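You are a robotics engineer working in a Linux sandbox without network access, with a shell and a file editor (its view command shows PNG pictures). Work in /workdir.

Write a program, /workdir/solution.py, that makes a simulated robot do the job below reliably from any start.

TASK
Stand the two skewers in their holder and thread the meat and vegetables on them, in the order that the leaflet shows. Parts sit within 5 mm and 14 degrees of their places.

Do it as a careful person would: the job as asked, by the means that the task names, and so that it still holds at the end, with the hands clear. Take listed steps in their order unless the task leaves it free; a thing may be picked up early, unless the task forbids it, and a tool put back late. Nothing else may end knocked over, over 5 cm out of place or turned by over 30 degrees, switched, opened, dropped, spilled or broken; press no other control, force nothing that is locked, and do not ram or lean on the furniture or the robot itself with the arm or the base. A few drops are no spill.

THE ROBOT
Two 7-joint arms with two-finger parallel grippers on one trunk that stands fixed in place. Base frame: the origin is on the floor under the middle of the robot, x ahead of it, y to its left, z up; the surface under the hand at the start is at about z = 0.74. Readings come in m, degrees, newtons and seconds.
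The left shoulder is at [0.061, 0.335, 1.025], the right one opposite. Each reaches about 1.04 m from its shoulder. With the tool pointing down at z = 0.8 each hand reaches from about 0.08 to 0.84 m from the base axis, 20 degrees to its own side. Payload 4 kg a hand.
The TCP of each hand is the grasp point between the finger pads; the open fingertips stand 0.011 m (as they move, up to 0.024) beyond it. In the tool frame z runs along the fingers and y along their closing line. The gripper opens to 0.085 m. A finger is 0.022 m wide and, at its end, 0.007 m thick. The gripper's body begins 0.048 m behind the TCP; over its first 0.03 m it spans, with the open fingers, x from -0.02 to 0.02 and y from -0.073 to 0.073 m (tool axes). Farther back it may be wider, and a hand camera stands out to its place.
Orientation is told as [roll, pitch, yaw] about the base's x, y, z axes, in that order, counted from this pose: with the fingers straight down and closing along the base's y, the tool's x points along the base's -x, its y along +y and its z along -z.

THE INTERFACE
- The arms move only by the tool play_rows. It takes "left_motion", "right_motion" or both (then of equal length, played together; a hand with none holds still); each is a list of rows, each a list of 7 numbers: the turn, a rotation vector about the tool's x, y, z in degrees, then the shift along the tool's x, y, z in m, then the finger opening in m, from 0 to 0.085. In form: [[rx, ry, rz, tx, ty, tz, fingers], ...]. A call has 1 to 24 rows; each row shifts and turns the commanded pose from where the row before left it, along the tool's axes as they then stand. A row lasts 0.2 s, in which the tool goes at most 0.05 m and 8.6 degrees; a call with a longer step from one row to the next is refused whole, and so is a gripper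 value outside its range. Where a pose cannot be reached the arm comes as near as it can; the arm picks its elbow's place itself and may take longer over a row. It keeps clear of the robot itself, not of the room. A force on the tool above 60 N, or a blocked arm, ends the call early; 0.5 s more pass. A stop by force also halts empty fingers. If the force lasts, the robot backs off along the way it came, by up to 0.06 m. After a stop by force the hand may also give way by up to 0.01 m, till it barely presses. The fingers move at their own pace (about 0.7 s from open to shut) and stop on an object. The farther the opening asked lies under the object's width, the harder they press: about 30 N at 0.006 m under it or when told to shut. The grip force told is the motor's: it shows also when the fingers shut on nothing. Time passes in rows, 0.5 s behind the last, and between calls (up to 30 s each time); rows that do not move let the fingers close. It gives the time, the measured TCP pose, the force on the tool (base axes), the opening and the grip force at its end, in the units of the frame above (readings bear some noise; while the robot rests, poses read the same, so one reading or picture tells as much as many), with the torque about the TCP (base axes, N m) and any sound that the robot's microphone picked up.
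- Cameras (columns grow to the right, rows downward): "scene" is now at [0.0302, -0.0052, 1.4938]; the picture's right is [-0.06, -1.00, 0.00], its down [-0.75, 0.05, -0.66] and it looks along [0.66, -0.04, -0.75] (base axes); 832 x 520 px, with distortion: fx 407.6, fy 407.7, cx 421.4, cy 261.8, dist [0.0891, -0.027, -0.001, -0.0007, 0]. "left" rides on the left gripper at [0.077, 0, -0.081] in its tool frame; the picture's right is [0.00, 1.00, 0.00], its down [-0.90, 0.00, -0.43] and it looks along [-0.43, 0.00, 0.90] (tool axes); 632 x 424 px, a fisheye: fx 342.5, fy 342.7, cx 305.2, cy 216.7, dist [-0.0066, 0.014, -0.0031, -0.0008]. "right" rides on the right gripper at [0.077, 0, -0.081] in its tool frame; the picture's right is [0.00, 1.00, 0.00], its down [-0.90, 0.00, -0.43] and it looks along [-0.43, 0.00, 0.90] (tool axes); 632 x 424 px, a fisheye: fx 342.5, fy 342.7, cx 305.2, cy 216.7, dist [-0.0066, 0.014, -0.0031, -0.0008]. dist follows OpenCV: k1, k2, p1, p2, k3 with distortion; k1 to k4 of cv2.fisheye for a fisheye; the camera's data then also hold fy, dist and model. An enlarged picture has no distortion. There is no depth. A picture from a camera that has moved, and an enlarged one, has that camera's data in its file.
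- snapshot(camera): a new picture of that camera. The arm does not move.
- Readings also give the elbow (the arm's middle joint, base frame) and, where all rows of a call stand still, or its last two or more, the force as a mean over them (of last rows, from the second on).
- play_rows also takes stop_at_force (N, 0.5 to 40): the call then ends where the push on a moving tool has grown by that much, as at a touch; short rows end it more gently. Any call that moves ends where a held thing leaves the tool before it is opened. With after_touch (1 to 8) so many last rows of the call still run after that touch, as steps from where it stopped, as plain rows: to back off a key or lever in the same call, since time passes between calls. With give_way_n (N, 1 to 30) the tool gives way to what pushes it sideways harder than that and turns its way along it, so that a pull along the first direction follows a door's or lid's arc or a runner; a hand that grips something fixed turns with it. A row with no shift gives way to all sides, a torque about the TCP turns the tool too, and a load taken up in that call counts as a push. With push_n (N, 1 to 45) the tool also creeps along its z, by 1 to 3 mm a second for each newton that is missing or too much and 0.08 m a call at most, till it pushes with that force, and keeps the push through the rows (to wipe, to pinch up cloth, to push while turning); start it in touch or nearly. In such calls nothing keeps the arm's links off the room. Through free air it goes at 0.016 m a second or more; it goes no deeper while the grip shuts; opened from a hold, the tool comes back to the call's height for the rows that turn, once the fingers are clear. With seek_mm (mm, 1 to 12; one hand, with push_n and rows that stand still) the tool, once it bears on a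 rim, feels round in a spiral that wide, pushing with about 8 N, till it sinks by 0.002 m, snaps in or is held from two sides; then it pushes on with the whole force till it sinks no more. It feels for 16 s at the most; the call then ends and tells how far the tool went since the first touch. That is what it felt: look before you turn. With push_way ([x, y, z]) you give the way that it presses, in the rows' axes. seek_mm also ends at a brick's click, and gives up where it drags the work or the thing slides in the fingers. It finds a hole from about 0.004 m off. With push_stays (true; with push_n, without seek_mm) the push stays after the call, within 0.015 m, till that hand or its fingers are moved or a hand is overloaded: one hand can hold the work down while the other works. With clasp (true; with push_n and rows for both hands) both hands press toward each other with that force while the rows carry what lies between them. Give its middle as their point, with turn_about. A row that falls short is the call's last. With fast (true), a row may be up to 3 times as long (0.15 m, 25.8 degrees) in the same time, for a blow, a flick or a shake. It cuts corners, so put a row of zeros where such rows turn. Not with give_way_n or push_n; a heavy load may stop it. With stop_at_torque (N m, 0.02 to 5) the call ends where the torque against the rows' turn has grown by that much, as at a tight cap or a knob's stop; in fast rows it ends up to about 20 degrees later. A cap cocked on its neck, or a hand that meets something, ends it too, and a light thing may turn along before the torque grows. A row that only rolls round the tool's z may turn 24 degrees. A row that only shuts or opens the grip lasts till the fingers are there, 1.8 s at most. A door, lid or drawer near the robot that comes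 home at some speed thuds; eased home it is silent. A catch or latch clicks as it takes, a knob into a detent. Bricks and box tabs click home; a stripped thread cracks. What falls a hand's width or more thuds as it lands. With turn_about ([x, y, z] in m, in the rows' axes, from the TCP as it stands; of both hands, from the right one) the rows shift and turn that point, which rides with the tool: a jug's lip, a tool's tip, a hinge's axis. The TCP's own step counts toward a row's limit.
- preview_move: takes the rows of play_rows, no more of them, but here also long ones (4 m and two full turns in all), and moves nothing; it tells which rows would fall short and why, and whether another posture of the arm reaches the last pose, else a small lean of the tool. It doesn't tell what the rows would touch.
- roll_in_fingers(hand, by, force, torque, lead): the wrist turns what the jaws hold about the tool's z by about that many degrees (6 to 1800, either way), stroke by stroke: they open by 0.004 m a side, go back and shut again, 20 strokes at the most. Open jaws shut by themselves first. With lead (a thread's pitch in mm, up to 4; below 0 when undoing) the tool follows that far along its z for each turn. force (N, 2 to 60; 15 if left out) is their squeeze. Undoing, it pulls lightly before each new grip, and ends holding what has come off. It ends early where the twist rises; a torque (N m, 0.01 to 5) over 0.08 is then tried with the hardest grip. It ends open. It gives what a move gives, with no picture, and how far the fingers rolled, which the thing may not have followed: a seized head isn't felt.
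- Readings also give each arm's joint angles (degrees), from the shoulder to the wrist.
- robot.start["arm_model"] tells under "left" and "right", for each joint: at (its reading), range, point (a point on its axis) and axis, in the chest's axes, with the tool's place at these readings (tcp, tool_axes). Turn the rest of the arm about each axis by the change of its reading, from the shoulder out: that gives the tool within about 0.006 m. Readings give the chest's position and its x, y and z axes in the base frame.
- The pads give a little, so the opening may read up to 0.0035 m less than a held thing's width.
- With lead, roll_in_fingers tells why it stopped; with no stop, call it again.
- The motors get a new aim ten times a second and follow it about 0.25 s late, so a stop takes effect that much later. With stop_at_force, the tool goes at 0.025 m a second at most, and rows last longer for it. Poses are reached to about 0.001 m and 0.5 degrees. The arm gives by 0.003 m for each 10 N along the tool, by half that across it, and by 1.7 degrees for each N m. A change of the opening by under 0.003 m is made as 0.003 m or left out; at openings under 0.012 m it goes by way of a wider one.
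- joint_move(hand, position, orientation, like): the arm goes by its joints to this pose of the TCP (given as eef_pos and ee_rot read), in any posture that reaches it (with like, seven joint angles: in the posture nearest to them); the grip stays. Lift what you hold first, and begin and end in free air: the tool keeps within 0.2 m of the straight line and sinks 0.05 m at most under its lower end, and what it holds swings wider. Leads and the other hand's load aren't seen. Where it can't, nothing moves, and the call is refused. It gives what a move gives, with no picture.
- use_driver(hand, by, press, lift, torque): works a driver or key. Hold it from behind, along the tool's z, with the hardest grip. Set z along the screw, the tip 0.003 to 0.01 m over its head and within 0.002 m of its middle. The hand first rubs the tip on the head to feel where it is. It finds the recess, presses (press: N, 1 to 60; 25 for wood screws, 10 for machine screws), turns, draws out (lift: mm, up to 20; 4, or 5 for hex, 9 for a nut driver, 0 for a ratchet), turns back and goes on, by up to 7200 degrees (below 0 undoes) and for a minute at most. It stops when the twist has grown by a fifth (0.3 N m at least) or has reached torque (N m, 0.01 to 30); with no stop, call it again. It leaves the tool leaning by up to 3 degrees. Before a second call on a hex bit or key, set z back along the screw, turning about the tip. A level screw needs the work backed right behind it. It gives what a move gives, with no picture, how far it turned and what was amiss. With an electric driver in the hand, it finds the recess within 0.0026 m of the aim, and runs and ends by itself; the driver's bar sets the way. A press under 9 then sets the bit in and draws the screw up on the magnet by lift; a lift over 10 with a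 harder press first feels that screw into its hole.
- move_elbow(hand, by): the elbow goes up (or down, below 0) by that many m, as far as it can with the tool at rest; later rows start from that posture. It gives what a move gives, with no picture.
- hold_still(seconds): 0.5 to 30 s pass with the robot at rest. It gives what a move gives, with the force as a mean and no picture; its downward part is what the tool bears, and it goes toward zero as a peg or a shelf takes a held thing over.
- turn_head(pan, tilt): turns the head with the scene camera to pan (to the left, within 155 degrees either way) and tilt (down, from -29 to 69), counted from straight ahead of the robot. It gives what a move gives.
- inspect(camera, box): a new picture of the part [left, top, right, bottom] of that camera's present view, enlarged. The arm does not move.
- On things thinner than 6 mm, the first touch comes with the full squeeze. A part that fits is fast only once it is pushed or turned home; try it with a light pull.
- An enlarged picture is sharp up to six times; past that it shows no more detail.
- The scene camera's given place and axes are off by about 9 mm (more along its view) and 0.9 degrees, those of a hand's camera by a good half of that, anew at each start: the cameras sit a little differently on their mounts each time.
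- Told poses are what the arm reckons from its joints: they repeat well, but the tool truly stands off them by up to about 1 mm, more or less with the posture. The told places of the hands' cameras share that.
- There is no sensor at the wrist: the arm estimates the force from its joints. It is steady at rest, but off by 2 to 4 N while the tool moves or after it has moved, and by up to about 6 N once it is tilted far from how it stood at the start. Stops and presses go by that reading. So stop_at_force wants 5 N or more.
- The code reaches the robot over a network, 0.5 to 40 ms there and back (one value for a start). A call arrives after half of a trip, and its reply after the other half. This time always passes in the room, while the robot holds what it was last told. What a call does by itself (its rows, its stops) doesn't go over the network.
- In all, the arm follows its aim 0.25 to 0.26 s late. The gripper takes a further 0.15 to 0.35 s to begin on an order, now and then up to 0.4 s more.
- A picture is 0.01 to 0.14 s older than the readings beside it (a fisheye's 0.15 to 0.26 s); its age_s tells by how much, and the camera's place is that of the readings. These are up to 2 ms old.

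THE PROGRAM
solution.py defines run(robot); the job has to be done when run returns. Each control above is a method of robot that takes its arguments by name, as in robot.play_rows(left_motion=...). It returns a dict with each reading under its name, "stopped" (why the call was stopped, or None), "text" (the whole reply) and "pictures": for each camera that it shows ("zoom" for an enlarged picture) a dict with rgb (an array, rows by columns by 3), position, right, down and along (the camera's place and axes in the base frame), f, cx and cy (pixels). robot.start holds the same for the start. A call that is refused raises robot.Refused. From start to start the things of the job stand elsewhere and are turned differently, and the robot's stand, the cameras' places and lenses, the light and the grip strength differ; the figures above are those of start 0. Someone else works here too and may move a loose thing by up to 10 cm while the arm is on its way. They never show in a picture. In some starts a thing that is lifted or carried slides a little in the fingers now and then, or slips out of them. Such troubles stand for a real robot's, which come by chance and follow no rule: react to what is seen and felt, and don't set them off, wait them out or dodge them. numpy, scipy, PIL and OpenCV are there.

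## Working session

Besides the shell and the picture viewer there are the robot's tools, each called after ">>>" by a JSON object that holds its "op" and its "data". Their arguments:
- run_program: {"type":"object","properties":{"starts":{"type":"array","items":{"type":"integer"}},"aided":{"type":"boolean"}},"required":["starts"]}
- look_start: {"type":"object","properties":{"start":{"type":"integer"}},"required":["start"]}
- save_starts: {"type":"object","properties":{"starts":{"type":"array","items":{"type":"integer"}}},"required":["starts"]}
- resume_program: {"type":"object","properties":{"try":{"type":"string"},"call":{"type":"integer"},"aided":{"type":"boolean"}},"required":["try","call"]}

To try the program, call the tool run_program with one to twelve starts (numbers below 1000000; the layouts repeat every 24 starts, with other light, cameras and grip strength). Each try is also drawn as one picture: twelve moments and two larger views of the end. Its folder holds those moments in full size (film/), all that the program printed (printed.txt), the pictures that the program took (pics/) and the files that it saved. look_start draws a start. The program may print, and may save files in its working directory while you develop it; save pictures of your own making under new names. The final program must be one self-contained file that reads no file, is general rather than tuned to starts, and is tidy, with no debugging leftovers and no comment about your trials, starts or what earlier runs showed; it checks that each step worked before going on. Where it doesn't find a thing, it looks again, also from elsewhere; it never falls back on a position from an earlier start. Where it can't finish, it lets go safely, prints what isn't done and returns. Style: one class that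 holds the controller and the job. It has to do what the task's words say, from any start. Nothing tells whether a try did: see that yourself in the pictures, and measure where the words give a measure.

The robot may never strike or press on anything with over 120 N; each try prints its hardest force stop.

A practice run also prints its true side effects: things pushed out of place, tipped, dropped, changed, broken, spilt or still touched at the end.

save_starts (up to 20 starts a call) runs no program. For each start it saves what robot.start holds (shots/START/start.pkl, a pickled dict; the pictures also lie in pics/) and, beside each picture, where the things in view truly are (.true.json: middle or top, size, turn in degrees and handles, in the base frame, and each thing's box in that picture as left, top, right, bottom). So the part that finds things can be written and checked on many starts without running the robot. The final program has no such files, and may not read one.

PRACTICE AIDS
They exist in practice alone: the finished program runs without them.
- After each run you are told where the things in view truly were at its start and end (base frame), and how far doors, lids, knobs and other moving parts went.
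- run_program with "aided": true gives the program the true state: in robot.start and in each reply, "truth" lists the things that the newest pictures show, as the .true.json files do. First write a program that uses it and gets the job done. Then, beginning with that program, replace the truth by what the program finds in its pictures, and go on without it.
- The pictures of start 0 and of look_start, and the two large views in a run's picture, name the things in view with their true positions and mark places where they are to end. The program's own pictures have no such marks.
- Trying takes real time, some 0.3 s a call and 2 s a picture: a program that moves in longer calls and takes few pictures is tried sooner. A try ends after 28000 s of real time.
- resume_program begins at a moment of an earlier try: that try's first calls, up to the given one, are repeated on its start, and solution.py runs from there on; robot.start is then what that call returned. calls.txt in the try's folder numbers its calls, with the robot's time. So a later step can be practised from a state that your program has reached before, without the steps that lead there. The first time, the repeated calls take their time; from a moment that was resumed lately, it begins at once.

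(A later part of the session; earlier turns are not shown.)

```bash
        self.opening = {hand: OPEN for hand in SIDE}
        self.yaw = {hand: 180 - side * self.joints(hand)[6] for hand, side in SIDE.items()}
        self.holder = None
        self.sockets = {}
        self.standing = set()
        self.blades = {}
        self.threaded = {hand: [] for hand in SIDE}
        self.held = {}
        self.ground = np.full(MAP.shape[:2], TABLE, np.float32)
        self.pieces = []
        self.skewers = []
        self.failures = 0
        self.random = np.random.default_rng(0)

    # ---- Arms ----------------------------------------------------------------------------------

    def joints(self, hand):
        return np.array(self.now[hand + '_joint angles'], float)

    def pose(self, hand):
        turned = Rotation.from_euler('xyz', self.now[hand + '_ee_rot'], degrees=True).as_matrix()
        return make_pose(self.now[hand + '_eef_pos'], turned @ DOWN_AXES, self.yaw[hand])

    @staticmethod
    def easy_yaw(hand, position):
        """The yaw at which the wrist is untwisted."""
        return 180 + bearing(position - SHOULDER[hand])

    def kinematics(self, hand, joints):
        """The TCP, the tool's axes, the Jacobian and the elbow at some joint angles."""
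        arm = self.arms[hand]
        turned, moved, lines = np.eye(3), self.chest, []
        for axis, point, change in zip(arm['axis'], arm['point'], joints - arm['at']):
            axis, point = turned @ axis, turned @ point + moved
            lines.append((axis, point))
            turn = spin(axis, change)
            turned, moved = turn @ turned, turn @ (moved - point) + point
        tcp = turned @ arm['tcp'] + moved
        directions, points = np.array(lines).transpose(1, 0, 2)
        jacobian = np.vstack([np.cross(directions, tcp - points).T, directions.T])
        return tcp, turned @ np.transpose(arm['tool_axes']), jacobian, points[3]

    @staticmethod
    def top_elbow(hand, wrist):
        """Where the elbow is when it is as high as it can be."""
        distance = min(np.linalg.norm(wrist - SHOULDER[hand]), UPPER_ARM + FOREARM - .001)
        along = unit(wrist - SHOULDER[hand])
        foot = (UPPER_ARM ** 2 - FOREARM ** 2 + distance ** 2) / (2 * distance)
        return SHOULDER[hand] + along * foot + unit(UP - along * along[2]) * np.sqrt(UPPER_ARM ** 2 - foot ** 2)

    def off_walls(self, point, margin):
        return self.holder is None or abs(point[1] - self.holder[1]) < WALL - margin

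    def comfortable(self, hand, pose):
        """A quick test of whether the arm is likely to reach a pose."""
        fingers = axes(pose)[:, 2]
        wrist = pose[:3] - WRIST * fingers
        return (.31 < np.linalg.norm(wrist - SHOULDER[hand]) < .715 and self.off_walls(wrist, .14)
                and abs(pose[3] - self.easy_yaw(hand, wrist)) < 160
                and angle(wrist - self.top_elbow(hand, wrist), fingers) < 108)

    def rehearse(self, hand, joints, way):
        """Follows a way with the least joint motion, as the arm does. Gives the joint angles at its
        end, or None if a joint comes near its stop or the arm near a wall or the other arm."""
        low, high = np.transpose(self.arms[hand]['range']) + [[5], [-5]]
        other = self.pose(OTHER[hand])
        other_wrist = other[:3] - WRIST * axes(other)[:, 2]
        other_arm = np.vstack([np.linspace(other[:3], other_wrist, 5),
                               np.linspace(other_wrist, self.now[OTHER[hand] + '_elbow'], 5)])
        elbow = self.kinematics(hand, joints)[3]
        for pose in subdivide(way, .03, 6)[1:]:
            wanted, before = axes(pose), elbow
            for _ in range(2):
                tcp, tool_axes, jacobian, elbow = self.kinematics(hand, joints)
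                error = np.r_[pose[:3] - tcp, cv2.Rodrigues(wanted @ tool_axes.T)[0][:, 0]]
                damped = jacobian @ jacobian.T + 1e-5 * np.eye(6)
                joints = joints + np.degrees(jacobian.T @ np.linalg.solve(damped, error))
            wrist = pose[:3] - WRIST * wanted[:, 2]
            own = np.array([pose[:3], (pose[:3] + wrist) / 2, wrist, elbow])
            outward = (elbow[1] - before[1]) * SIDE[hand] > 0
            if (np.linalg.norm(error[:3]) > .006 or (joints < low).any() or (joints > high).any()
                    or elbow[2] < 1 or (outward and not self.off_walls(elbow, .1))
                    or (self.holder is not None
                        and np.linalg.norm(own[:, None] - other_arm, axis=2).min() < .15)):
                return None
        return joints

    def route(self, hand, goal, body, heights, start=None, joints=None):
        """A free way to a pose and the joint angles there, or None."""
        if start is None:
            start, joints = self.pose(hand), self.joints(hand)
        ways = [[start, goal]]
        for z in (.84, .9, .96, 1.01, 1.06):
            leave, arrive = shifted(start, UP * (z - start[2])), shifted(goal, UP * (z - goal[2]))
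            if z > goal[2]:
                ways.append([start, arrive, goal])
            if z > start[2]:
                ways.append([start, leave, goal])
            if z > max(start[2], goal[2]):
                ways.append([start, leave, arrive, goal])
        if self.holder is not None:
            for z, tilt in ((.92, 20), (1.02, 45)):
                hub = np.array([.6, self.holder[1] + .24 * SIDE[hand], z, 180, 0, tilt])
                over = shifted(goal, UP * max(0, z - goal[2]))
                ways += [[start, hub, goal], [start, shifted(start, UP * max(0, z - start[2])), hub, over, goal]]
        least = min(.012, clearance(heights, start, body) - .001)
        for way in ways:
            if all(clearance(heights, pose, body) > least for pose in subdivide(way, .015, 5)[::-1]):
                reached = self.rehearse(hand, joints, way)
                if reached is not None:
                    return way[1:], reached
        return None

    def move(self, hand, way, touch=None, step=.045):
        """Plays a way. With a touch force it ends at a touch, and tells whether it did."""
        poses = subdivide([self.pose(hand), *way], step, 7.5)
        opening = self.opening[hand]
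        rows = [[*Rotation.from_matrix(axes(a).T @ axes(b)).as_rotvec(degrees=True),
                 *((b - a)[:3] @ axes(a)), opening] for a, b in zip(poses, poses[1:])]
        rows += [[0, 0, 0, 0, 0, 0, opening]] * 2
        for first in range(0, len(rows), 24):
            self.play(hand, rows[first:first + 24], **({'stop_at_force': touch} if touch else {}))
            self.yaw[hand] = poses[min(first + 12, len(poses) - 1)][3]
            self.yaw[hand] = self.pose(hand)[3]
            if hand in self.held and not self.holding(hand):
                del self.held[hand]
                raise RuntimeError('what the %s hand carried slipped out' % hand)
            if self.now['stopped'] and touch:
                return True
            if self.now['stopped'] or 'out of reach' in self.now['text']:
                raise RuntimeError('the %s arm fell short: %s' % (hand, self.now['stopped'] or 'out of reach'))
        return False

    def play(self, hand, rows, **options):
        self.now = self.robot.play_rows(**{hand + '_motion': np.array(rows, float).tolist()}, **options)

    def settle(self, hand, goal):
        for _ in range(3):
            error = goal - self.pose(hand)
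            if np.abs(error[:2]).max() < .00035 and abs(error[2]) < .001 and np.abs(error[3:]).max() < .6:
                break
            self.move(hand, [goal])

    def body(self, hand, opening=None):
        points = gripper(self.opening[hand] if opening is None else opening)
        return np.vstack([points, self.held[hand].points]) if hand in self.held else points

    def go(self, hand, goal, opening=None):
        """Goes to a pose by a free way; on the way the fingers take an opening."""
        body = self.body(hand) if opening is None else np.vstack([self.body(hand), self.body(hand, opening)])
        found = self.route(hand, goal, body, self.heights())
        if not found and self.raise_elbow(hand):
            found = self.route(hand, goal, body, self.heights())
        if not found:
            raise RuntimeError('the %s arm has no free way' % hand)
        if opening is not None:
            self.opening[hand] = opening
        self.move(hand, found[0])

    def raise_elbow(self, hand):
        pose = self.pose(hand)
        top = self.top_elbow(hand, pose[:3] - WRIST * axes(pose)[:, 2])
        elbow = np.array(self.now[hand + '_elbow'])
        if np.linalg.norm(top - elbow) < .07:
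            return False
        self.now = self.robot.move_elbow(hand=hand, by=float(top[2] - elbow[2]))
        return True

    def park(self, hand):
        """Takes a hand high up to its own side, out of the scene camera's sight of the table."""
        y = .32 * SIDE[hand] if self.holder is None else self.holder[1] + .48 * SIDE[hand]
        goal = np.array([.68, y, 1.07, 180, 0, 55])
        if np.linalg.norm((self.pose(hand) - goal)[:3]) > .01:
            self.go(hand, goal)
            self.raise_elbow(hand)

    def fingers(self, hand, *openings):
        self.opening[hand] = openings[-1]
        for opening in openings:
            self.play(hand, [[0, 0, 0, 0, 0, 0, opening]])

    def holding(self, hand):
        return self.now[hand + '_grip_force'] > 1.2 and self.now[hand + '_grip_width'] > .0013

    # ---- Cameras -------------------------------------------------------------------------------

    def carrier(self, camera):
        """Place and axes of what a camera rides on."""
        if camera == 'scene':
            told = self.lenses[camera]
            turned = Rotation.from_matrix(np.transpose([told['right'], told['down'], told['along']]))
            return np.array(told['position']), turned.as_matrix()
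        pose = self.pose(camera)
        return pose[:3], axes(pose)

    def lens(self, camera, picture):
        view = SimpleNamespace(
            camera=camera, rgb=picture['rgb'], carrier=self.carrier(camera), classes=None,
            model=picture.get('model'), dist=np.array(picture.get('dist', ())),
            focal=np.array([picture['f'], picture.get('fy', picture['f'])]),
            centre=np.array([picture['cx'], picture['cy']]))
        self.mount(view)
        return view

    def mount(self, view):
        (place, turned), (offset, leaning) = view.carrier, self.mounts[view.camera]
        view.place, view.axes = place + turned @ offset, turned @ leaning

    def snapshot(self, camera):
        picture = self.robot.snapshot(camera=camera)['pictures'][camera]
        self.lenses[camera] = picture
        return self.lens(camera, picture)

    def zoom(self, camera, points, margin):
        """An enlarged picture of some points and what lies within a margin of them."""
        whole = self.lens(camera, self.lenses[camera])
        around = np.atleast_2d(points)[:, None] + margin * np.vstack([whole.axes.T[:2], -whole.axes.T[:2]])
        pixels = project(whole, around.reshape(-1, 3))
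        size = whole.rgb.shape[1::-1]
        low, high = np.clip(pixels.min(0), 0, size), np.clip(pixels.max(0), 0, size)
        if (high - low).min() < 12:
            raise RuntimeError('a place is out of the %s camera\'s sight' % camera)
        box = [int(value) for value in (*low, *high)]
        return self.lens(camera, self.robot.inspect(camera=camera, box=box)['pictures']['zoom'])

    def classes(self, view):
        if view.classes is None:
            view.classes = classify(view.rgb, self.whites[view.camera])
        return view.classes

    def plan_view(self, views, z):
        """The colours that the views show on the map's cells, taken to lie at a height."""
        chart = np.full(MAP.shape[:2], UNSEEN, np.uint8)
        for view in views:
            seen = sample(view, self.classes(view), lifted(MAP, z), False, UNSEEN)
            chart = np.where(chart == UNSEEN, seen, chart)
        return chart

    def balance(self, views, bare):
        """Takes a camera's white from cells where the table is mostly bare."""
        rgb = np.vstack([sample(view, view.rgb, lifted(MAP, TABLE))[bare] for view in views])
        self.whites[views[0].camera] = np.median(chroma(rgb[rgb.max(1) > 70]), 0) + WHITE_FROM_TABLE

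    def calibrate(self, views):
        """Fits the three cameras' mounts so that their rays to the same marks meet."""
        grid = lattice(self.holder[:2] - (.25, .34), self.holder[:2] + (.14, .34), .0006)
        grid = lifted(grid.reshape(-1, len(np.unique(grid[:, 0])), 2), BOARD)
        marks = []
        for view in views:
            flat = sample(view, view.rgb, grid)
            lit = cv2.erode((flat.max(2) > 45).astype(np.uint8), disc(4))
            keys, looks = cv2.SIFT_create(2500, contrastThreshold=.01).detectAndCompute(
                cv2.cvtColor(flat, cv2.COLOR_RGB2GRAY), lit)
            small = [key.size < 12 for key in keys]
            spots = np.float32([key.pt for key in keys])[small]
            points = grid[0, 0] + np.outer(spots[:, 0], grid[0, 1] - grid[0, 0]) \
                + np.outer(spots[:, 1], grid[1, 0] - grid[0, 0])
            marks.append((points, looks[small], (points - view.place) @ view.axes))
        pairs = []
        for i, j in product(range(len(views)), repeat=2):
            if i < j and views[i].camera != 'scene':
                for best, second in cv2.BFMatcher().knnMatch(marks[i][1], marks[j][1], k=2):
                    a, b = marks[i][0][best.queryIdx], marks[j][0][best.trainIdx]
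                    if (best.distance < .75 * second.distance and np.linalg.norm(a - b) < .04
                            and angle(a - views[i].place, b - views[j].place) > 9):
                        pairs.append((i, j, unit(marks[i][2][best.queryIdx]), unit(marks[j][2][best.trainIdx])))
        if len(pairs) < 300:
            raise RuntimeError('too few marks to calibrate the cameras')
        first, second, rays, other_rays = map(np.array, zip(*pairs))
        nominal = dict(self.mounts)

        def misses(changes):
            for (camera, (offset, leaning)), change in zip(nominal.items(), changes.reshape(3, 6)):
                self.mounts[camera] = offset + change[:3] / 1000, leaning @ spin(change[3:], 1)
            for view in views:
                self.mount(view)
            place, turned = np.array([v.place for v in views]), np.array([v.axes for v in views])
            a, b = np.einsum('nij,nj->ni', turned[first], rays), np.einsum('nij,nj->ni', turned[second], other_rays)
            base = place[second] - place[first]
            lever = np.sqrt((np.cross(base, a) ** 2 + np.cross(base, b) ** 2).sum(1))
            pixels = 340 * (base * np.cross(a, b)).sum(1) / lever
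            return np.r_[pixels, changes * np.tile(np.repeat([.02, .2], 3), 3)]

        changes = np.zeros(18)
        for scale in (3, .4):
            changes = least_squares(misses, changes, loss='cauchy', f_scale=scale).x
        if np.median(np.abs(misses(changes))) > 1:
            self.mounts = nominal
            raise RuntimeError('the cameras\' pictures do not agree')

    # ---- The table -----------------------------------------------------------------------------

    def on_holder(self, points):
        """Places given in the holder's frame, whose y runs from the right socket to the left one."""
        return np.asarray(points) @ spin(UP, self.holder[2])[:2, :2].T + self.holder[:2]

    def holder_area(self, low, high):
        return footprint(self.on_holder(list(product(*zip(low, high)))))

    def find_holder(self, views):
        """Matches the plate and its two labels; gives the holder's x, y and yaw."""
        chart = self.plan_view(views, PLATE)
        layers = [coloured(chart, 'plain'), coloured(chart, 'lamb'), coloured(chart, 'yellow', 'chicken')]
        offsets = np.stack(np.meshgrid(*[np.arange(-70, 71) * CELL] * 2, indexing='ij'), -1)
        best = (0,)
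        for yaw in range(-24, 25, 3):
            x, y = np.moveaxis(offsets @ spin(UP, yaw)[:2, :2], -1, 0)
            plate = (np.abs(x) < .04) & (np.abs(y) < .11)
            border = (np.abs(x) < .055) & (np.abs(y) < .125) & ~plate
            labels = [(np.abs(x + .026) < .01) & (np.abs(y - side * SOCKET_OFFSET) < .03) for side in (1, -1)]
            shapes = [plate / plate.sum() - border / border.sum()] + [.5 * l / l.sum() for l in labels]
            score = sum(fftconvolve(layer, shape[::-1, ::-1], 'same') for layer, shape in zip(layers, shapes))
            if score.max() > best[0]:
                best = (score.max(), *MAP.reshape(-1, 2)[score.argmax()], yaw)
        if best[0] < .7:
            raise RuntimeError('the holder is not to be seen')
        return np.array(best[1:])

    def find_socket(self, views, guess):
        """Finds a socket's middle by the circles of its bore and its rim."""
        step = .0002
        offsets = np.stack(np.meshgrid(*[np.arange(-120, 121) * step] * 2, indexing='ij'), -1)
        around = (offsets[..., 0] + 1j * offsets[..., 1])[55:-55, 55:-55]
        score = 0
        for z, radius in ((RIM - .003, .0077), (RIM, .0113)):
            edges = 0
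            for view in views:
                grey = sample(view, view.rgb, lifted(guess + offsets, z)).mean(2, dtype=np.float32)
                along_x, along_y = np.gradient(cv2.GaussianBlur(np.log(grey + 8), (0, 0), 1))
                slope = (along_x + 1j * along_y) * (cv2.erode(grey, disc(4)) > 0)
                edges = edges + slope ** 2 / (np.abs(slope) ** 1.5 + 1e-4)
            ring = np.exp(-((np.abs(around) - radius) / .00025) ** 2 - 2j * np.angle(around))
            score = score + fftconvolve(edges, ring / np.abs(ring).sum(), 'valid').real
        if score.max() < 3 * score.std():
            raise RuntimeError('a socket is not to be seen')
        return guess + (np.array(np.unravel_index(score.argmax(), score.shape)) - 55) * step

    def table_views(self):
        for hand in SIDE:
            self.park(hand)
        halves = [lattice((.47, y, TABLE), (.97, y + .58, TABLE), 1) for y in self.holder[1] + np.array([0, -.58])]
        return [self.zoom('scene', corners, .015) for corners in halves]

    def prepare(self):
        """Finds the holder, then looks at it from many sides to calibrate the cameras."""
        for hand in SIDE:
            self.raise_elbow(hand)
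        for hand in SIDE:
            self.park(hand)
        view = self.snapshot('scene')
        self.balance([view], (MAP[..., 0] > .5) & (np.abs(MAP[..., 1]) < .6))
        self.holder = self.find_holder([view])
        self.now = self.robot.turn_head(pan=float(bearing(self.holder)), tilt=48.)
        self.now = self.robot.hold_still(seconds=.5)
        self.snapshot('scene')
        scene = self.table_views()
        self.balance(scene, (MAP[..., 0] > .5) & (np.abs(MAP[..., 1] - self.holder[1]) < .6))
        self.chart(scene)
        views = []
        for hand, side in SIDE.items():
            for x, y, z, yaw, tilt in ((-.06, .03, .13, 0, 55), (-.08, .11, .15, 45, 30), (-.14, .06, .16, 0, 5),
                                       (-.12, .08, .14, -55, 28), (-.14, .1, .15, -105, 0),
                                       (-.14, .12, .16, -145, -10), (-.06, .1, .14, -40, 45)):
                x, y = self.holder[:2] + (x, y * side) + self.random.normal(0, .01 * bool(self.failures), 2)
                goal = np.array([x, y, TABLE + z, 180 + yaw * side, 0, tilt])
                if self.route(hand, goal, self.body(hand), self.heights()):
                    self.go(hand, goal)
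                    views.append(self.snapshot(hand))
            self.park(hand)
        if min(sum(view.camera == hand for view in views) for hand in SIDE) < 5:
            raise RuntimeError('too few views to calibrate the cameras')
        details = [self.zoom('scene', lifted(self.on_holder((-.07, y)), TABLE), .13) for y in (.15, 0, -.15)]
        self.calibrate(views + details)
        for view in scene:
            self.mount(view)
        bare = cv2.erode(coloured(self.plan_view(scene, TABLE), 'table'), disc(8)) > 0
        for hand in SIDE:
            self.balance([view for view in views if view.camera == hand], bare & self.holder_area((-.22, -.3), (.1, .3)))
        self.holder = self.find_holder(scene)
        sockets = {hand: self.find_socket(views, self.on_holder((0, side * SOCKET_OFFSET)))
                   for hand, side in SIDE.items()}
        line = sockets['left'] - sockets['right']
        if abs(np.linalg.norm(line) - 2 * SOCKET_OFFSET) > .003:
            raise RuntimeError('the sockets were not found at their distance')
        self.holder = np.r_[sockets['right'] + line / 2, bearing(line) - 90]
        self.sockets = sockets

    def chart(self, views):
        """Draws the heights of what stays in its place: boards, rest, holder and leaflet."""
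        low, high = self.plan_view(views, TABLE), self.plan_view(views, BOARD)
        table = footprint(places(np.vstack(blobs(opened(coloured(low, 'table'), 6))[:4])))
        plate = self.holder_area((-.04, -.11), (.04, .11))
        free = table & ~self.holder_area((-.05, -.12), (.075, .12))
        self.ground = np.full(MAP.shape[:2], TABLE, np.float32)
        for colour in ('plain', 'blue'):
            for outline in blobs(opened(coloured(low, colour) & coloured(high, colour) & free, 7)):
                if cv2.contourArea(outline) * CELL ** 2 > .02 and places(outline)[:, 0].max() < self.holder[0] + .2:
                    self.ground[filled(low.shape, cv2.boxPoints(cv2.minAreaRect(outline))) > 0] = BOARD
        for outline in blobs(opened(closed(coloured(low, 'rest', 'handle'), 4) & free, 8))[:1]:
            corners = places(cv2.boxPoints(cv2.minAreaRect(outline)))
            long, short = sorted((corners[1] - corners[0], corners[2] - corners[1]), key=np.linalg.norm)[::-1]
            if np.linalg.norm(long) > .15:
                self.ground[footprint(corners)] = REST
                for end in (1, -1):
                    bar = [corners.mean(0) + unit(long) * end * a + short * b for a in (.057, .084) for b in (-.5, .5)]
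                    self.ground[footprint(bar)] = BARS
        self.ground[plate] = PLATE
        for side in SIDE.values():
            self.ground[footprint(self.on_holder((0, side * SOCKET_OFFSET)), .0115)] = RIM
        behind = (MAP[..., 0] > self.holder[0] + .08) & (self.ground == TABLE) & (
            np.abs(MAP[..., 1] - self.holder[1]) < .55)
        for outline in blobs(opened(coloured(low, 'plain') & behind, 7))[:1]:
            foot = places(outline)
            self.ground[footprint(np.vstack([foot, foot + (.3, 0)]), .002)] = TABLE + .275
        self.pieces, self.skewers = [], []
        return table & (self.ground < TABLE + .1)

    def find_pieces(self, views, table):
        """Adds the loose pieces that the views show to those already known."""
        z = TABLE + .02
        chart = self.plan_view(views, z)
        eye = views[0].place

        def seen_at(points):
            return np.array([at_height(eye, point - eye, z) for point in points])

        weight = table.astype(np.float32)
        for hand in self.standing:
            weight[footprint(seen_at(lifted(np.tile(self.sockets[hand], (2, 1)), 0) + np.outer(
                [RIM, self.stack_top(hand)], UP)), .026)] = 0
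        for kind in FOOD:
            mask = coloured(chart, kind) * weight
            if kind in ('lamb', 'chicken'):
                y = SOCKET_OFFSET * (1 if kind == 'lamb' else -1)
                label = self.on_holder(list(product((-.037, -.015), (y - .031, y + .031))))
                mask[footprint(seen_at(lifted(label, PLATE)))] *= .5
            while True:
                share = cv2.filter2D(mask, -1, disc(8) / np.float32(disc(8).sum()))
                if share.max() < .52:
                    break
                xy = MAP.reshape(-1, 2)[share.argmax()]
                for _ in range(3):
                    near = mask * footprint(xy, .024)
                    xy = (MAP * near[..., None]).sum((0, 1)) / near.sum()
                mask[footprint(xy, .02) | footprint(MAP.reshape(-1, 2)[share.argmax()], .012)] = 0
                base = min(lookup(self.ground, xy), BARS)
                centre = at_height(eye, lifted(xy, z) - eye, base + FOOD[kind][0][2])
                if all(np.linalg.norm((centre - piece.centre)[:2]) > .022 for piece in self.pieces):
                    self.pieces.append(SimpleNamespace(kind=kind, centre=centre, axes=None))

    def find_skewers(self, views, table):
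        """Adds the lying skewers that the views show, by their handles."""
        z = TABLE + .018
        wood = coloured(self.plan_view(views, z), 'handle', 'chicken') & table
        for piece in self.pieces:
            wood[footprint(piece.centre, .027)] = 0
        for hand in self.standing:
            top = at_height(views[0].place, lifted(self.sockets[hand], self.stack_top(hand)) - views[0].place, z)
            wood[footprint([self.sockets[hand], top[:2]], .026)] = 0
        light = np.max([sample(view, view.rgb, lifted(MAP, z)).max(2) for view in views], 0)
        for outline in blobs(opened(wood, 2)):
            blob = filled(wood.shape, outline) > 0
            blob = opened((blob & (light > .68 * np.percentile(light[blob], 85))).astype(np.uint8), 2) > 0
            if not .0005 < blob.sum() * CELL ** 2 < .0018:
                continue
            middle = lifted(MAP[blob].mean(0), z)
            spread, directions = np.linalg.eigh(np.cov(MAP[blob].T))
            if spread[1] < 2.2 * spread[0] or any(np.linalg.norm(middle - s.middle) < .015 for s in self.skewers):
                continue
            view = max(views, key=lambda v: -np.abs(project(v, middle) / v.rgb.shape[1::-1] - .5).max())
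            ways = [spin(UP, turn + flip) @ lifted(directions[:, 1], 0) for turn in range(-8, 9, 2) for flip in (0, 180)]
            strength = [stripe(view, middle + .045 * way, middle + .17 * way, (.004, .0055), .006)[0] for way in ways]
            if max(strength) > .04:
                self.skewers.append(SimpleNamespace(middle=middle, way=ways[np.argmax(strength)]))

    def survey(self, wanted):
        """Maps the table. If the wanted kind of thing isn't seen, the hands look from elsewhere."""
        def look(views):
            self.find_pieces(views, table)
            if len(self.standing) < 2:
                self.find_skewers(views, table)
            return bool(self.skewers) if wanted == 'skewer' else any(p.kind == wanted for p in self.pieces)

        scene = self.table_views()
        table = self.chart(scene)
        if look(scene):
            return
        for (x, y, tilt), hand in product(((-.02, .17, 50), (-.14, .12, 25), (-.08, .36, 30)), SIDE):
            goal = np.array([self.holder[0] + x, self.holder[1] + y * SIDE[hand], 1, 180 - 25 * SIDE[hand], 0, tilt])
            if self.route(hand, goal, self.body(hand), self.heights()):
                self.go(hand, goal, OPEN)
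                view = self.snapshot(hand)
                self.park(hand)
                if look([view]):
                    return
        raise RuntimeError('no loose %s is to be seen' % wanted)

    def stack_top(self, hand):
        return PLATE + GUARD + sum(2 * FOOD[kind][0][2] for kind in self.threaded[hand])

    def heights(self, without=None, piece_radius=.022):
        """The map with the loose things and the standing skewers on it, widened by a cell."""
        heights = self.ground.copy()

        def draw(points, radius, top):
            np.maximum(heights, top, out=heights, where=footprint(points, radius))

        for piece in self.pieces:
            if piece is not without:
                draw(piece.centre, piece_radius, piece.centre[2] + .02)
        for skewer in self.skewers:
            if skewer is not without:
                start = skewer.middle - skewer.way * HANDLE / 2
                draw([start, start + skewer.way * GUARD], .012, start[2] + .013)
                draw([start, start + skewer.way * LENGTH], .006, start[2] + .005)
        for hand in self.standing:
            draw(self.sockets[hand], .026, TIP + .003)
        return cv2.dilate(heights, disc(1))

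    # ---- A close look --------------------------------------------------------------------------

    def viewpoints(self, hand, point, offsets):
        """Takes the hand's camera to those offsets from a point that it can reach, one by one."""
        yaw = self.easy_yaw(hand, point)
        forward = spin(UP, yaw - 180)[:, 0]
        for offset in offsets:
            lean = np.degrees(np.arctan2(-offset @ forward, offset[2])) + CAMERA_LEAN
            for distance, above in product((1, 1.35, 1.7), (4, 19)):
                goal = np.r_[0, 0, 0, yaw, 0, lean - above]
                goal[:3] = point + offset * distance - axes(goal) @ self.mounts[hand][0]
                if self.comfortable(hand, goal) and self.route(hand, goal, self.body(hand, OPEN), self.heights()):
                    self.go(hand, goal, OPEN)
                    yield
                    break

    def silhouette(self, view, colour, points, radius):
        """The outline of a colour's largest patch within a radius of some points, and that area."""
        scale = view.focal[0] / ((np.mean(points, 0) - view.place) @ view.axes[:, 2])
        around = np.asarray(points)[:, None] + radius * np.array(
            [view.axes @ spin(UP, turn)[:, 0] for turn in range(0, 360, 15)])
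        within = filled(view.rgb.shape[:2], project(view, around.reshape(-1, 3)))
        mask = coloured(self.classes(view), colour, SHADED.get(colour, colour)) & within
        if colour == 'handle' and mask.any():
            light = view.rgb.max(2)
            mask &= light > .55 * np.percentile(light[mask > 0], 85)
        found = blobs(closed(opened(mask, .0006 * scale), .001 * scale))
        if not found or cv2.contourArea(found[0]) < .00022 * scale ** 2:
            raise RuntimeError('the %s is not where it was' % colour)
        return SimpleNamespace(view=view, outline=found[0], within=within, scale=scale)

    def sight(self, view, kind, centre, radius):
        """A piece's silhouette, with the outline of its slot if that is to be seen."""
        seen = self.silhouette(view, kind, [centre], radius)
        mm = seen.scale / 1000
        light = cv2.GaussianBlur(view.rgb.max(2), (0, 0), .8)
        shade = light / (cv2.medianBlur(light, 2 * min(int(5 * mm), 120) + 1) + 1.)
        through = coloured(self.classes(view), 'table', 'plain', 'blue') & (shade < .95)
        dark = ((shade < .66) | through) & cv2.erode(filled(light.shape, seen.outline), disc(.7 * mm))
        seen.slot, best = None, .6
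        for outline in blobs(opened(dark, .25 * mm)):
            area = cv2.contourArea(outline) / mm ** 2
            if 4 < area < 42 and max(cv2.minAreaRect(outline)[1]) < 10 * mm:
                hull = filled(light.shape, outline) > 0
                score = min(area, 15) * (area * mm ** 2 / hull.sum()) ** 3 * (.66 - np.percentile(shade[hull], 25))
                score /= 1 + (np.linalg.norm(outline.mean(0) - project(view, centre)) / (20 * mm)) ** 4
                if score > best:
                    seen.slot, best = outline, score
        return seen

    @staticmethod
    def fit_piece(kind, sights, centre, guesses, stiffness=0):
        """Fits a piece's middle and axes to its outlines; stiffness holds them near the guess."""
        sides = [(s.view.place, tangents(s.view, s.outline, 32, s.within)) for s in sights]
        slots = [(s.view.place, tangents(s.view, s.slot, 16)) for s in sights if s.slot is not None]
        normals = np.vstack([plane for _, plane in sides])

        def misses(change, guess):
            middle, turned = centre + change[:3] / 1000, guess @ spin(change[3:], 3)
            errors = [(gaps(sides, middle) + extent(kind, normals @ turned)) / .0006, change * stiffness]
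            for place, planes in slots:
                mouth = middle + turned[:, 2] * FOOD[kind][0][2] * np.sign((place - middle) @ turned[:, 2])
                errors.append((planes @ (mouth - place) + np.abs(planes @ turned[:, :2]) @ SLOT) / .0002)
            return np.concatenate(errors)

        fits = [(least_squares(misses, np.zeros(6), args=(guess,), loss='cauchy', max_nfev=60), guess)
                for guess in guesses]
        fit, guess = min(fits, key=lambda pair: pair[0].cost)
        turned = guess @ spin(fit.x[3:], 3)
        return centre + fit.x[:3] / 1000, turned * (1, -1, -1) if turned[2, 2] < 0 else turned

    def examine(self, piece):
        """Looks at a piece from two sides or more, till its slot shows, and fits its pose."""
        hands = sorted(SIDE, key=lambda hand: -SIDE[hand] * (piece.centre[1] - self.holder[1]))
        sights = []
        for hand in hands:
            turned = spin(UP, self.easy_yaw(hand, piece.centre) - 180 + self.random.normal(0, 20) * bool(self.failures))
            offsets = [turned @ (x, y, .17) for x, y in ((-.03, .08), (-.03, -.08), (-.13, 0), (.09, 0), (-.1, .12),
                                                         (-.1, -.12), (.05, .11), (.05, -.11))]
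            for _ in self.viewpoints(hand, piece.centre, offsets):
                sights.append(self.sight(self.zoom(hand, piece.centre, .04), piece.kind, piece.centre, .031))
                if len(sights) > 1 and any(seen.slot is not None for seen in sights):
                    return self.locate(piece, sights)
            self.park(hand)
        raise RuntimeError('the slot of the %s is not to be seen' % piece.kind)

    def locate(self, piece, sights):
        depth = FOOD[piece.kind][0][2]
        centre = crossing([s.view.place for s in sights],
                          [ray(s.view, (s.outline.min(0) + s.outline.max(0)) / 2) for s in sights])
        best = max((s for s in sights if s.slot is not None), key=lambda s: cv2.contourArea(s.slot))
        line = ray(best.view, best.slot.mean(0))
        aside = best.view.place + line * ((centre - best.view.place) @ line) - centre
        hole = unit(aside - line * np.sqrt(max(depth ** 2 - aside @ aside, (depth / 5) ** 2)))
        tipped = Rotation.align_vectors([hole], [UP])[0].as_matrix()
        centre, turned = self.fit_piece(piece.kind, sights, centre, [tipped @ spin(UP, a) for a in (0, 45, 90, 135)])
        sights = [self.sight(s.view, piece.kind, centre, .023) for s in sights]
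        centre, turned = self.fit_piece(piece.kind, sights, centre, [turned])
        if np.linalg.norm(centre - piece.centre) > .025:
            raise RuntimeError('the %s has moved' % piece.kind)
        self.set_pose(piece, centre, turned)

    def set_pose(self, piece, centre, turned):
        """Notes a piece's pose; one that lies flat is put exactly on its support."""
        depth = FOOD[piece.kind][0][2]
        levels = np.unique(self.ground[footprint(centre, .012)])
        level = levels[np.abs(levels + depth - centre[2]).argmin()]
        piece.flat = angle(turned[:, 2], UP) < 7 and abs(level + depth - centre[2]) < .0045
        if piece.flat:
            centre = lifted((centre + turned[:, 2] * depth)[:2], level + depth)
            turned = spin(UP, bearing(turned[:, 0]))
        piece.centre, piece.axes = centre, turned

    # ---- Taking and putting down ---------------------------------------------------------------

    @staticmethod
    def approach(pose):
        """The steepest way up that is square to the fingers' closing line."""
        closing = axes(pose)[:, 1]
        return unit(UP - closing * closing[2])

    def hover(self, pose):
        return shifted(pose, self.approach(pose) * HOVER)

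    def grasp(self, hand, piece, angles, heights, aside=0.):
        """The pose that has a piece between the pads and clears the map, or None if the arm can't
        have it. The hold is how far within the pads' edges the piece's middle then lies."""
        pose = np.r_[piece.centre, near_turn(angles[0], self.easy_yaw(hand, piece.centre)), angles[1:]]
        tool = axes(pose)
        width = 2 * extent(piece.kind, tool[:, 1] @ piece.axes)
        pose[:3] += tool[:, 0] * aside - tool[:, 2] * (fingertip(width) - .011)
        if not self.comfortable(hand, pose):
            return None
        body, way = gripper(width + .009, width), self.approach(pose)
        for _ in range(4):
            short = .002 - clearance(heights, pose, body)
            if short < .0002:
                x, _, z = (piece.centre - pose[:3]) @ tool
                return SimpleNamespace(hand=hand, pose=pose, width=width, opening=width + .009,
                                       hold=min(fingertip(width) - z, PAD - abs(x)))
            pose[:3] += way * min(short, .02) / way[2]
        return None

    def reachable(self, hand, pose, body, start=None, joints=None):
        """The joint angles over a pose after going down to it and up again, or None."""
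        over = self.hover(pose)
        found = self.route(hand, over, body, self.heights(), start, joints)
        return None if found is None else self.rehearse(hand, found[1], [over, pose, over])

    def threading_grasp(self, hand, piece, heights):
        grasps = [self.grasp(hand, piece, (bearing(piece.axes[:, 0]) + flip, 0, THREAD_TILT), heights)
                  for flip in (0, 180)]
        grasps = [grasp for grasp in grasps if grasp and grasp.hold > .0028
                  and -110 < (grasp.pose[3] - 180) * SIDE[hand] < 60]
        return min(grasps, key=lambda grasp: abs(grasp.pose[3] - 180 + 45 * SIDE[hand]), default=None)

    def moving_grasps(self, hand, piece, heights):
        """Grasps after which the piece can be put down flat, the surest first."""
        hole = piece.axes[:, 2]
        lines = [piece.axes[:, 0], piece.axes[:, 1]]
        if piece.kind == 'tomato':
            lines += [unit(lines[0] + lines[1]), unit(lines[0] - lines[1])]
        if not piece.flat and angle(hole, UP) > 5:
            level = unit(np.cross(hole, UP))
            if piece.kind == 'tomato' or np.abs(level @ piece.axes).max() > .93:
                lines.append(level)
        grasps = []
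        for line, sign, tilt, aside in product(lines, (1, -1), (-25, -15, 0, 15, 30, 45, 60, 68), (0, .005, -.005)):
            roll = np.degrees(np.arcsin(sign * line[2]))
            angles = np.array([bearing(sign * line) - 90, roll, tilt])
            x, _, z = hole @ axes(np.r_[0, 0, 0, angles])
            upright = (np.degrees(np.arctan2(x, -z)) + 68) % 180 - 68
            lean = abs(upright - np.clip(upright, -20, 65))
            grasp = self.grasp(hand, piece, angles, heights, aside) if abs(roll) < 38 and lean < 13 else None
            if grasp and grasp.hold > -.001:
                grasp.put_tilt = np.clip(upright, -20, 65)
                grasp.cost = (abs(tilt - 15) / 40 + abs(roll) / 20 + lean / 8 + abs(aside) / .005
                              + max(0, .006 - grasp.hold) / .0012 + self.random.random() * self.failures)
                grasps.append(grasp)
        return sorted(grasps, key=lambda grasp: grasp.cost)

    def in_the_way(self):
        """The cells that are to be kept free of pieces: round the holder and the skewers' blades."""
        area = self.holder_area((-.08, -.15), (.3, .15))
        for skewer in self.skewers:
            area |= footprint(skewer.middle + skewer.way * (GRIP_AT - HANDLE / 2), .058)
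        return area

    def stagings(self, hand, piece):
        """Free, level places and turns at which a hand could take a piece for threading."""
        heights = self.heights(piece)
        level = cv2.dilate(heights, disc(17)) == cv2.erode(heights, disc(17))
        level &= (heights <= BOARD) & (cv2.dilate(self.in_the_way().astype(np.uint8), disc(6)) == 0)
        spots = self.on_holder(lattice((-.17, -.36), (.07, .36), .02))
        best = self.on_holder((-.07, .22 * SIDE[hand]))
        spots = sorted(spots[lookup(level, spots)], key=lambda spot: np.linalg.norm(spot - best))
        for spot, turn in product(spots, (45, 20, 70, -5)):
            staged = SimpleNamespace(kind=piece.kind, axes=spin(UP, 180 - turn * SIDE[hand]),
                                     centre=lifted(spot, lookup(heights, spot) + FOOD[piece.kind][0][2]))
            margins = [self.threading_grasp(hand, SimpleNamespace(**{**vars(staged), 'centre': staged.centre + (x, y, 0)}),
                                            heights) for x, y in ((.01, .01), (.01, -.01), (-.01, .01), (-.01, -.01))]
            if all(margins):
                yield staged

    def put_poses(self, grasp, piece, staged, heights):
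        """The poses at which a grasped piece stands just over a staging place."""
        tool = axes(grasp.pose)
        level = axes(np.r_[0, 0, 0, 0, 0, grasp.put_tilt])
        turned = level @ tool.T @ piece.axes
        for flip in (0, 180):
            yaw = bearing(staged.axes[:, 0]) - bearing(turned[:, 0]) + flip
            pose = np.r_[staged.centre, near_turn(yaw, self.easy_yaw(grasp.hand, staged.centre)), 0, grasp.put_tilt]
            pose[:3] -= axes(pose) @ ((piece.centre - grasp.pose[:3]) @ tool)
            pose[2] += extent(piece.kind, turned[2]) - FOOD[piece.kind][0][2] + .0012
            if self.comfortable(grasp.hand, pose):
                short = .0015 - clearance(heights, pose, gripper(grasp.opening, grasp.width))
                if short < .005:
                    yield shifted(pose, UP * max(short, 0))

    def carried(self, piece, pose):
        return (piece.centre - pose[:3]) @ axes(pose) + lattice((-.016,) * 3, (.016,) * 3, .016)

    def plan_move(self, piece, taker):
        """A grasp and a pose at which to put the piece down, so that the taker can thread it."""
        stagings = list(self.stagings(taker, piece))
        if self.failures:
            stagings = stagings[self.random.integers(len(stagings) // 3 + 1):]
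        for radius in (.022, .012):
            heights = self.heights(piece, radius)
            grasps = self.moving_grasps(taker, piece, heights)[:25] + self.moving_grasps(OTHER[taker], piece, heights)[:25]
            for grasp in sorted(grasps, key=lambda grasp: grasp.cost + (grasp.hand != taker)):
                body = gripper(grasp.opening)
                joints = self.reachable(grasp.hand, grasp.pose, body)
                if joints is None:
                    continue
                body = np.vstack([body, self.carried(piece, grasp.pose)])
                poses = (pose for staged in stagings for pose in self.put_poses(grasp, piece, staged, heights))
                for pose, _ in zip(poses, range(8)):
                    if self.reachable(grasp.hand, pose, body, self.hover(grasp.pose), joints) is not None:
                        return grasp, pose
        raise RuntimeError('there is no way to move the %s' % piece.kind)

    def pinch(self, hand, width):
        """Shuts the fingers bit by bit till they hold a soft piece without denting it."""
        opening = width + .0003
        self.fingers(hand, opening)
        while self.now[hand + '_grip_force'] < 3.9:
            closer = opening - np.clip((5.4 - self.now[hand + '_grip_force']) / 3000, .0005, .0017)
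            if closer < width - .009:
                raise RuntimeError('the %s hand found nothing to hold' % hand)
            self.fingers(hand, opening + .0032, closer)
            opening = closer

    def take(self, piece, grasp):
        """Goes over a piece, makes sure that it is still there, goes down and pinches it."""
        hand = grasp.hand
        self.go(hand, self.hover(grasp.pose), grasp.opening)
        seen = self.sight(self.zoom(hand, piece.centre, .035), piece.kind, piece.centre, .028)
        centre, turned = self.fit_piece(piece.kind, [seen], piece.centre, [piece.axes], 1.2)
        line = unit(centre - seen.view.place)
        shift = centre - piece.centre
        shift -= line * shift[2] / line[2]
        if np.linalg.norm(shift) > .005 or abs(turned[:, 0] @ piece.axes[:, 0]) < .97:
            raise RuntimeError('the %s has moved' % piece.kind)
        piece.centre, grasp.pose = piece.centre + shift, shifted(grasp.pose, shift)
        if self.move(hand, [grasp.pose], touch=9) and self.pose(hand)[2] > grasp.pose[2] + .003:
            raise RuntimeError('the fingers met something on their way to the %s' % piece.kind)
        self.settle(hand, grasp.pose)
        self.pinch(hand, grasp.width)
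        self.held[hand] = SimpleNamespace(home=self.pose(hand), opening=grasp.opening,
                                          points=self.carried(piece, grasp.pose))
        self.pieces = [other for other in self.pieces if other is not piece]

    def put(self, hand, pose):
        """Sets down what a hand holds and rises from it."""
        self.go(hand, self.hover(pose))
        for _ in range(2):
            if not self.move(hand, [pose], touch=5.5) or self.pose(hand)[2] < pose[2] + .008:
                break
        self.fingers(hand, self.held.pop(hand).opening + .003)
        self.move(hand, [self.hover(self.pose(hand))])

    def relocate(self, piece, taker):
        grasp, pose = self.plan_move(piece, taker)
        self.park(OTHER[grasp.hand])
        planned = grasp.pose
        self.take(piece, grasp)
        self.move(grasp.hand, [self.hover(grasp.pose)], step=.025)
        self.put(grasp.hand, shifted(pose, UP * (grasp.pose[2] - planned[2])))

    # ---- Standing the skewers ------------------------------------------------------------------

    @staticmethod
    def fit_handle(sights, middle, way, flat_to=None):
        """Fits a handle's middle and direction to its outlines, if need be within a plane."""
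        sides = [(s.view.place, tangents(s.view, s.outline, 90, s.within)) for s in sights]
        normals = np.vstack([plane for _, plane in sides])

        def changed(change):
            return middle + change[:3] / 1000, unit(way + change[3:] / 25)

        def misses(change):
            centre, direction = changed(change)
            along = np.abs(normals @ direction)
            reach = HANDLE / 2 * along + HANDLE_RADIUS * np.sqrt(1 - np.minimum(along, 1) ** 2)
            held = [] if flat_to is None else [20 * change[:3] @ flat_to, 20 * change[3:] @ flat_to]
            return np.r_[(gaps(sides, centre) + reach) / .0007, change * .02, change[3:] @ way, held]

        change = least_squares(misses, np.zeros(6), loss='soft_l1').x
        return changed(least_squares(misses, change, loss='cauchy').x)

    def examine_skewer(self, skewer):
        """Looks at a lying skewer from both sides; gives the point on its blade to take it by."""
        hand = min(SIDE, key=lambda hand: np.linalg.norm(skewer.middle - SHOULDER[hand]))
        across = np.cross(UP, skewer.way)
        ends = [skewer.middle + skewer.way * along for along in (-HANDLE / 2, HANDLE / 2, .09)]
        offsets = [across * a + skewer.way * b + UP * .18 for a, b in ((.07, 0), (-.07, 0), (0, .03), (.04, -.05), (-.04, .05))]
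        sights = []
        for _ in self.viewpoints(hand, skewer.middle + skewer.way * .03, offsets):
            sights.append(self.silhouette(self.zoom(hand, ends, .028), 'handle', ends[:2], .022))
            if len(sights) == 2:
                break
        else:
            raise RuntimeError('there is no way to look at the skewer')
        middle, way = self.fit_handle(sights, skewer.middle, skewer.way)
        point = middle + way * (GRIP_AT - HANDLE / 2)
        found = [self.blade_near(seen.view, point, way) for seen in sights]
        point = crossing([s.view.place for s in sights], [unit(p - s.view.place) for p, s in zip(found, sights)])
        skewer.middle, skewer.way = middle, unit(point - middle)
        self.park(hand)
        return point

    @staticmethod
    def blade_near(view, point, way):
        strength, found = stripe(view, point - way * .014, point + way * .014, np.arange(.0025, .007, .0005), .005)
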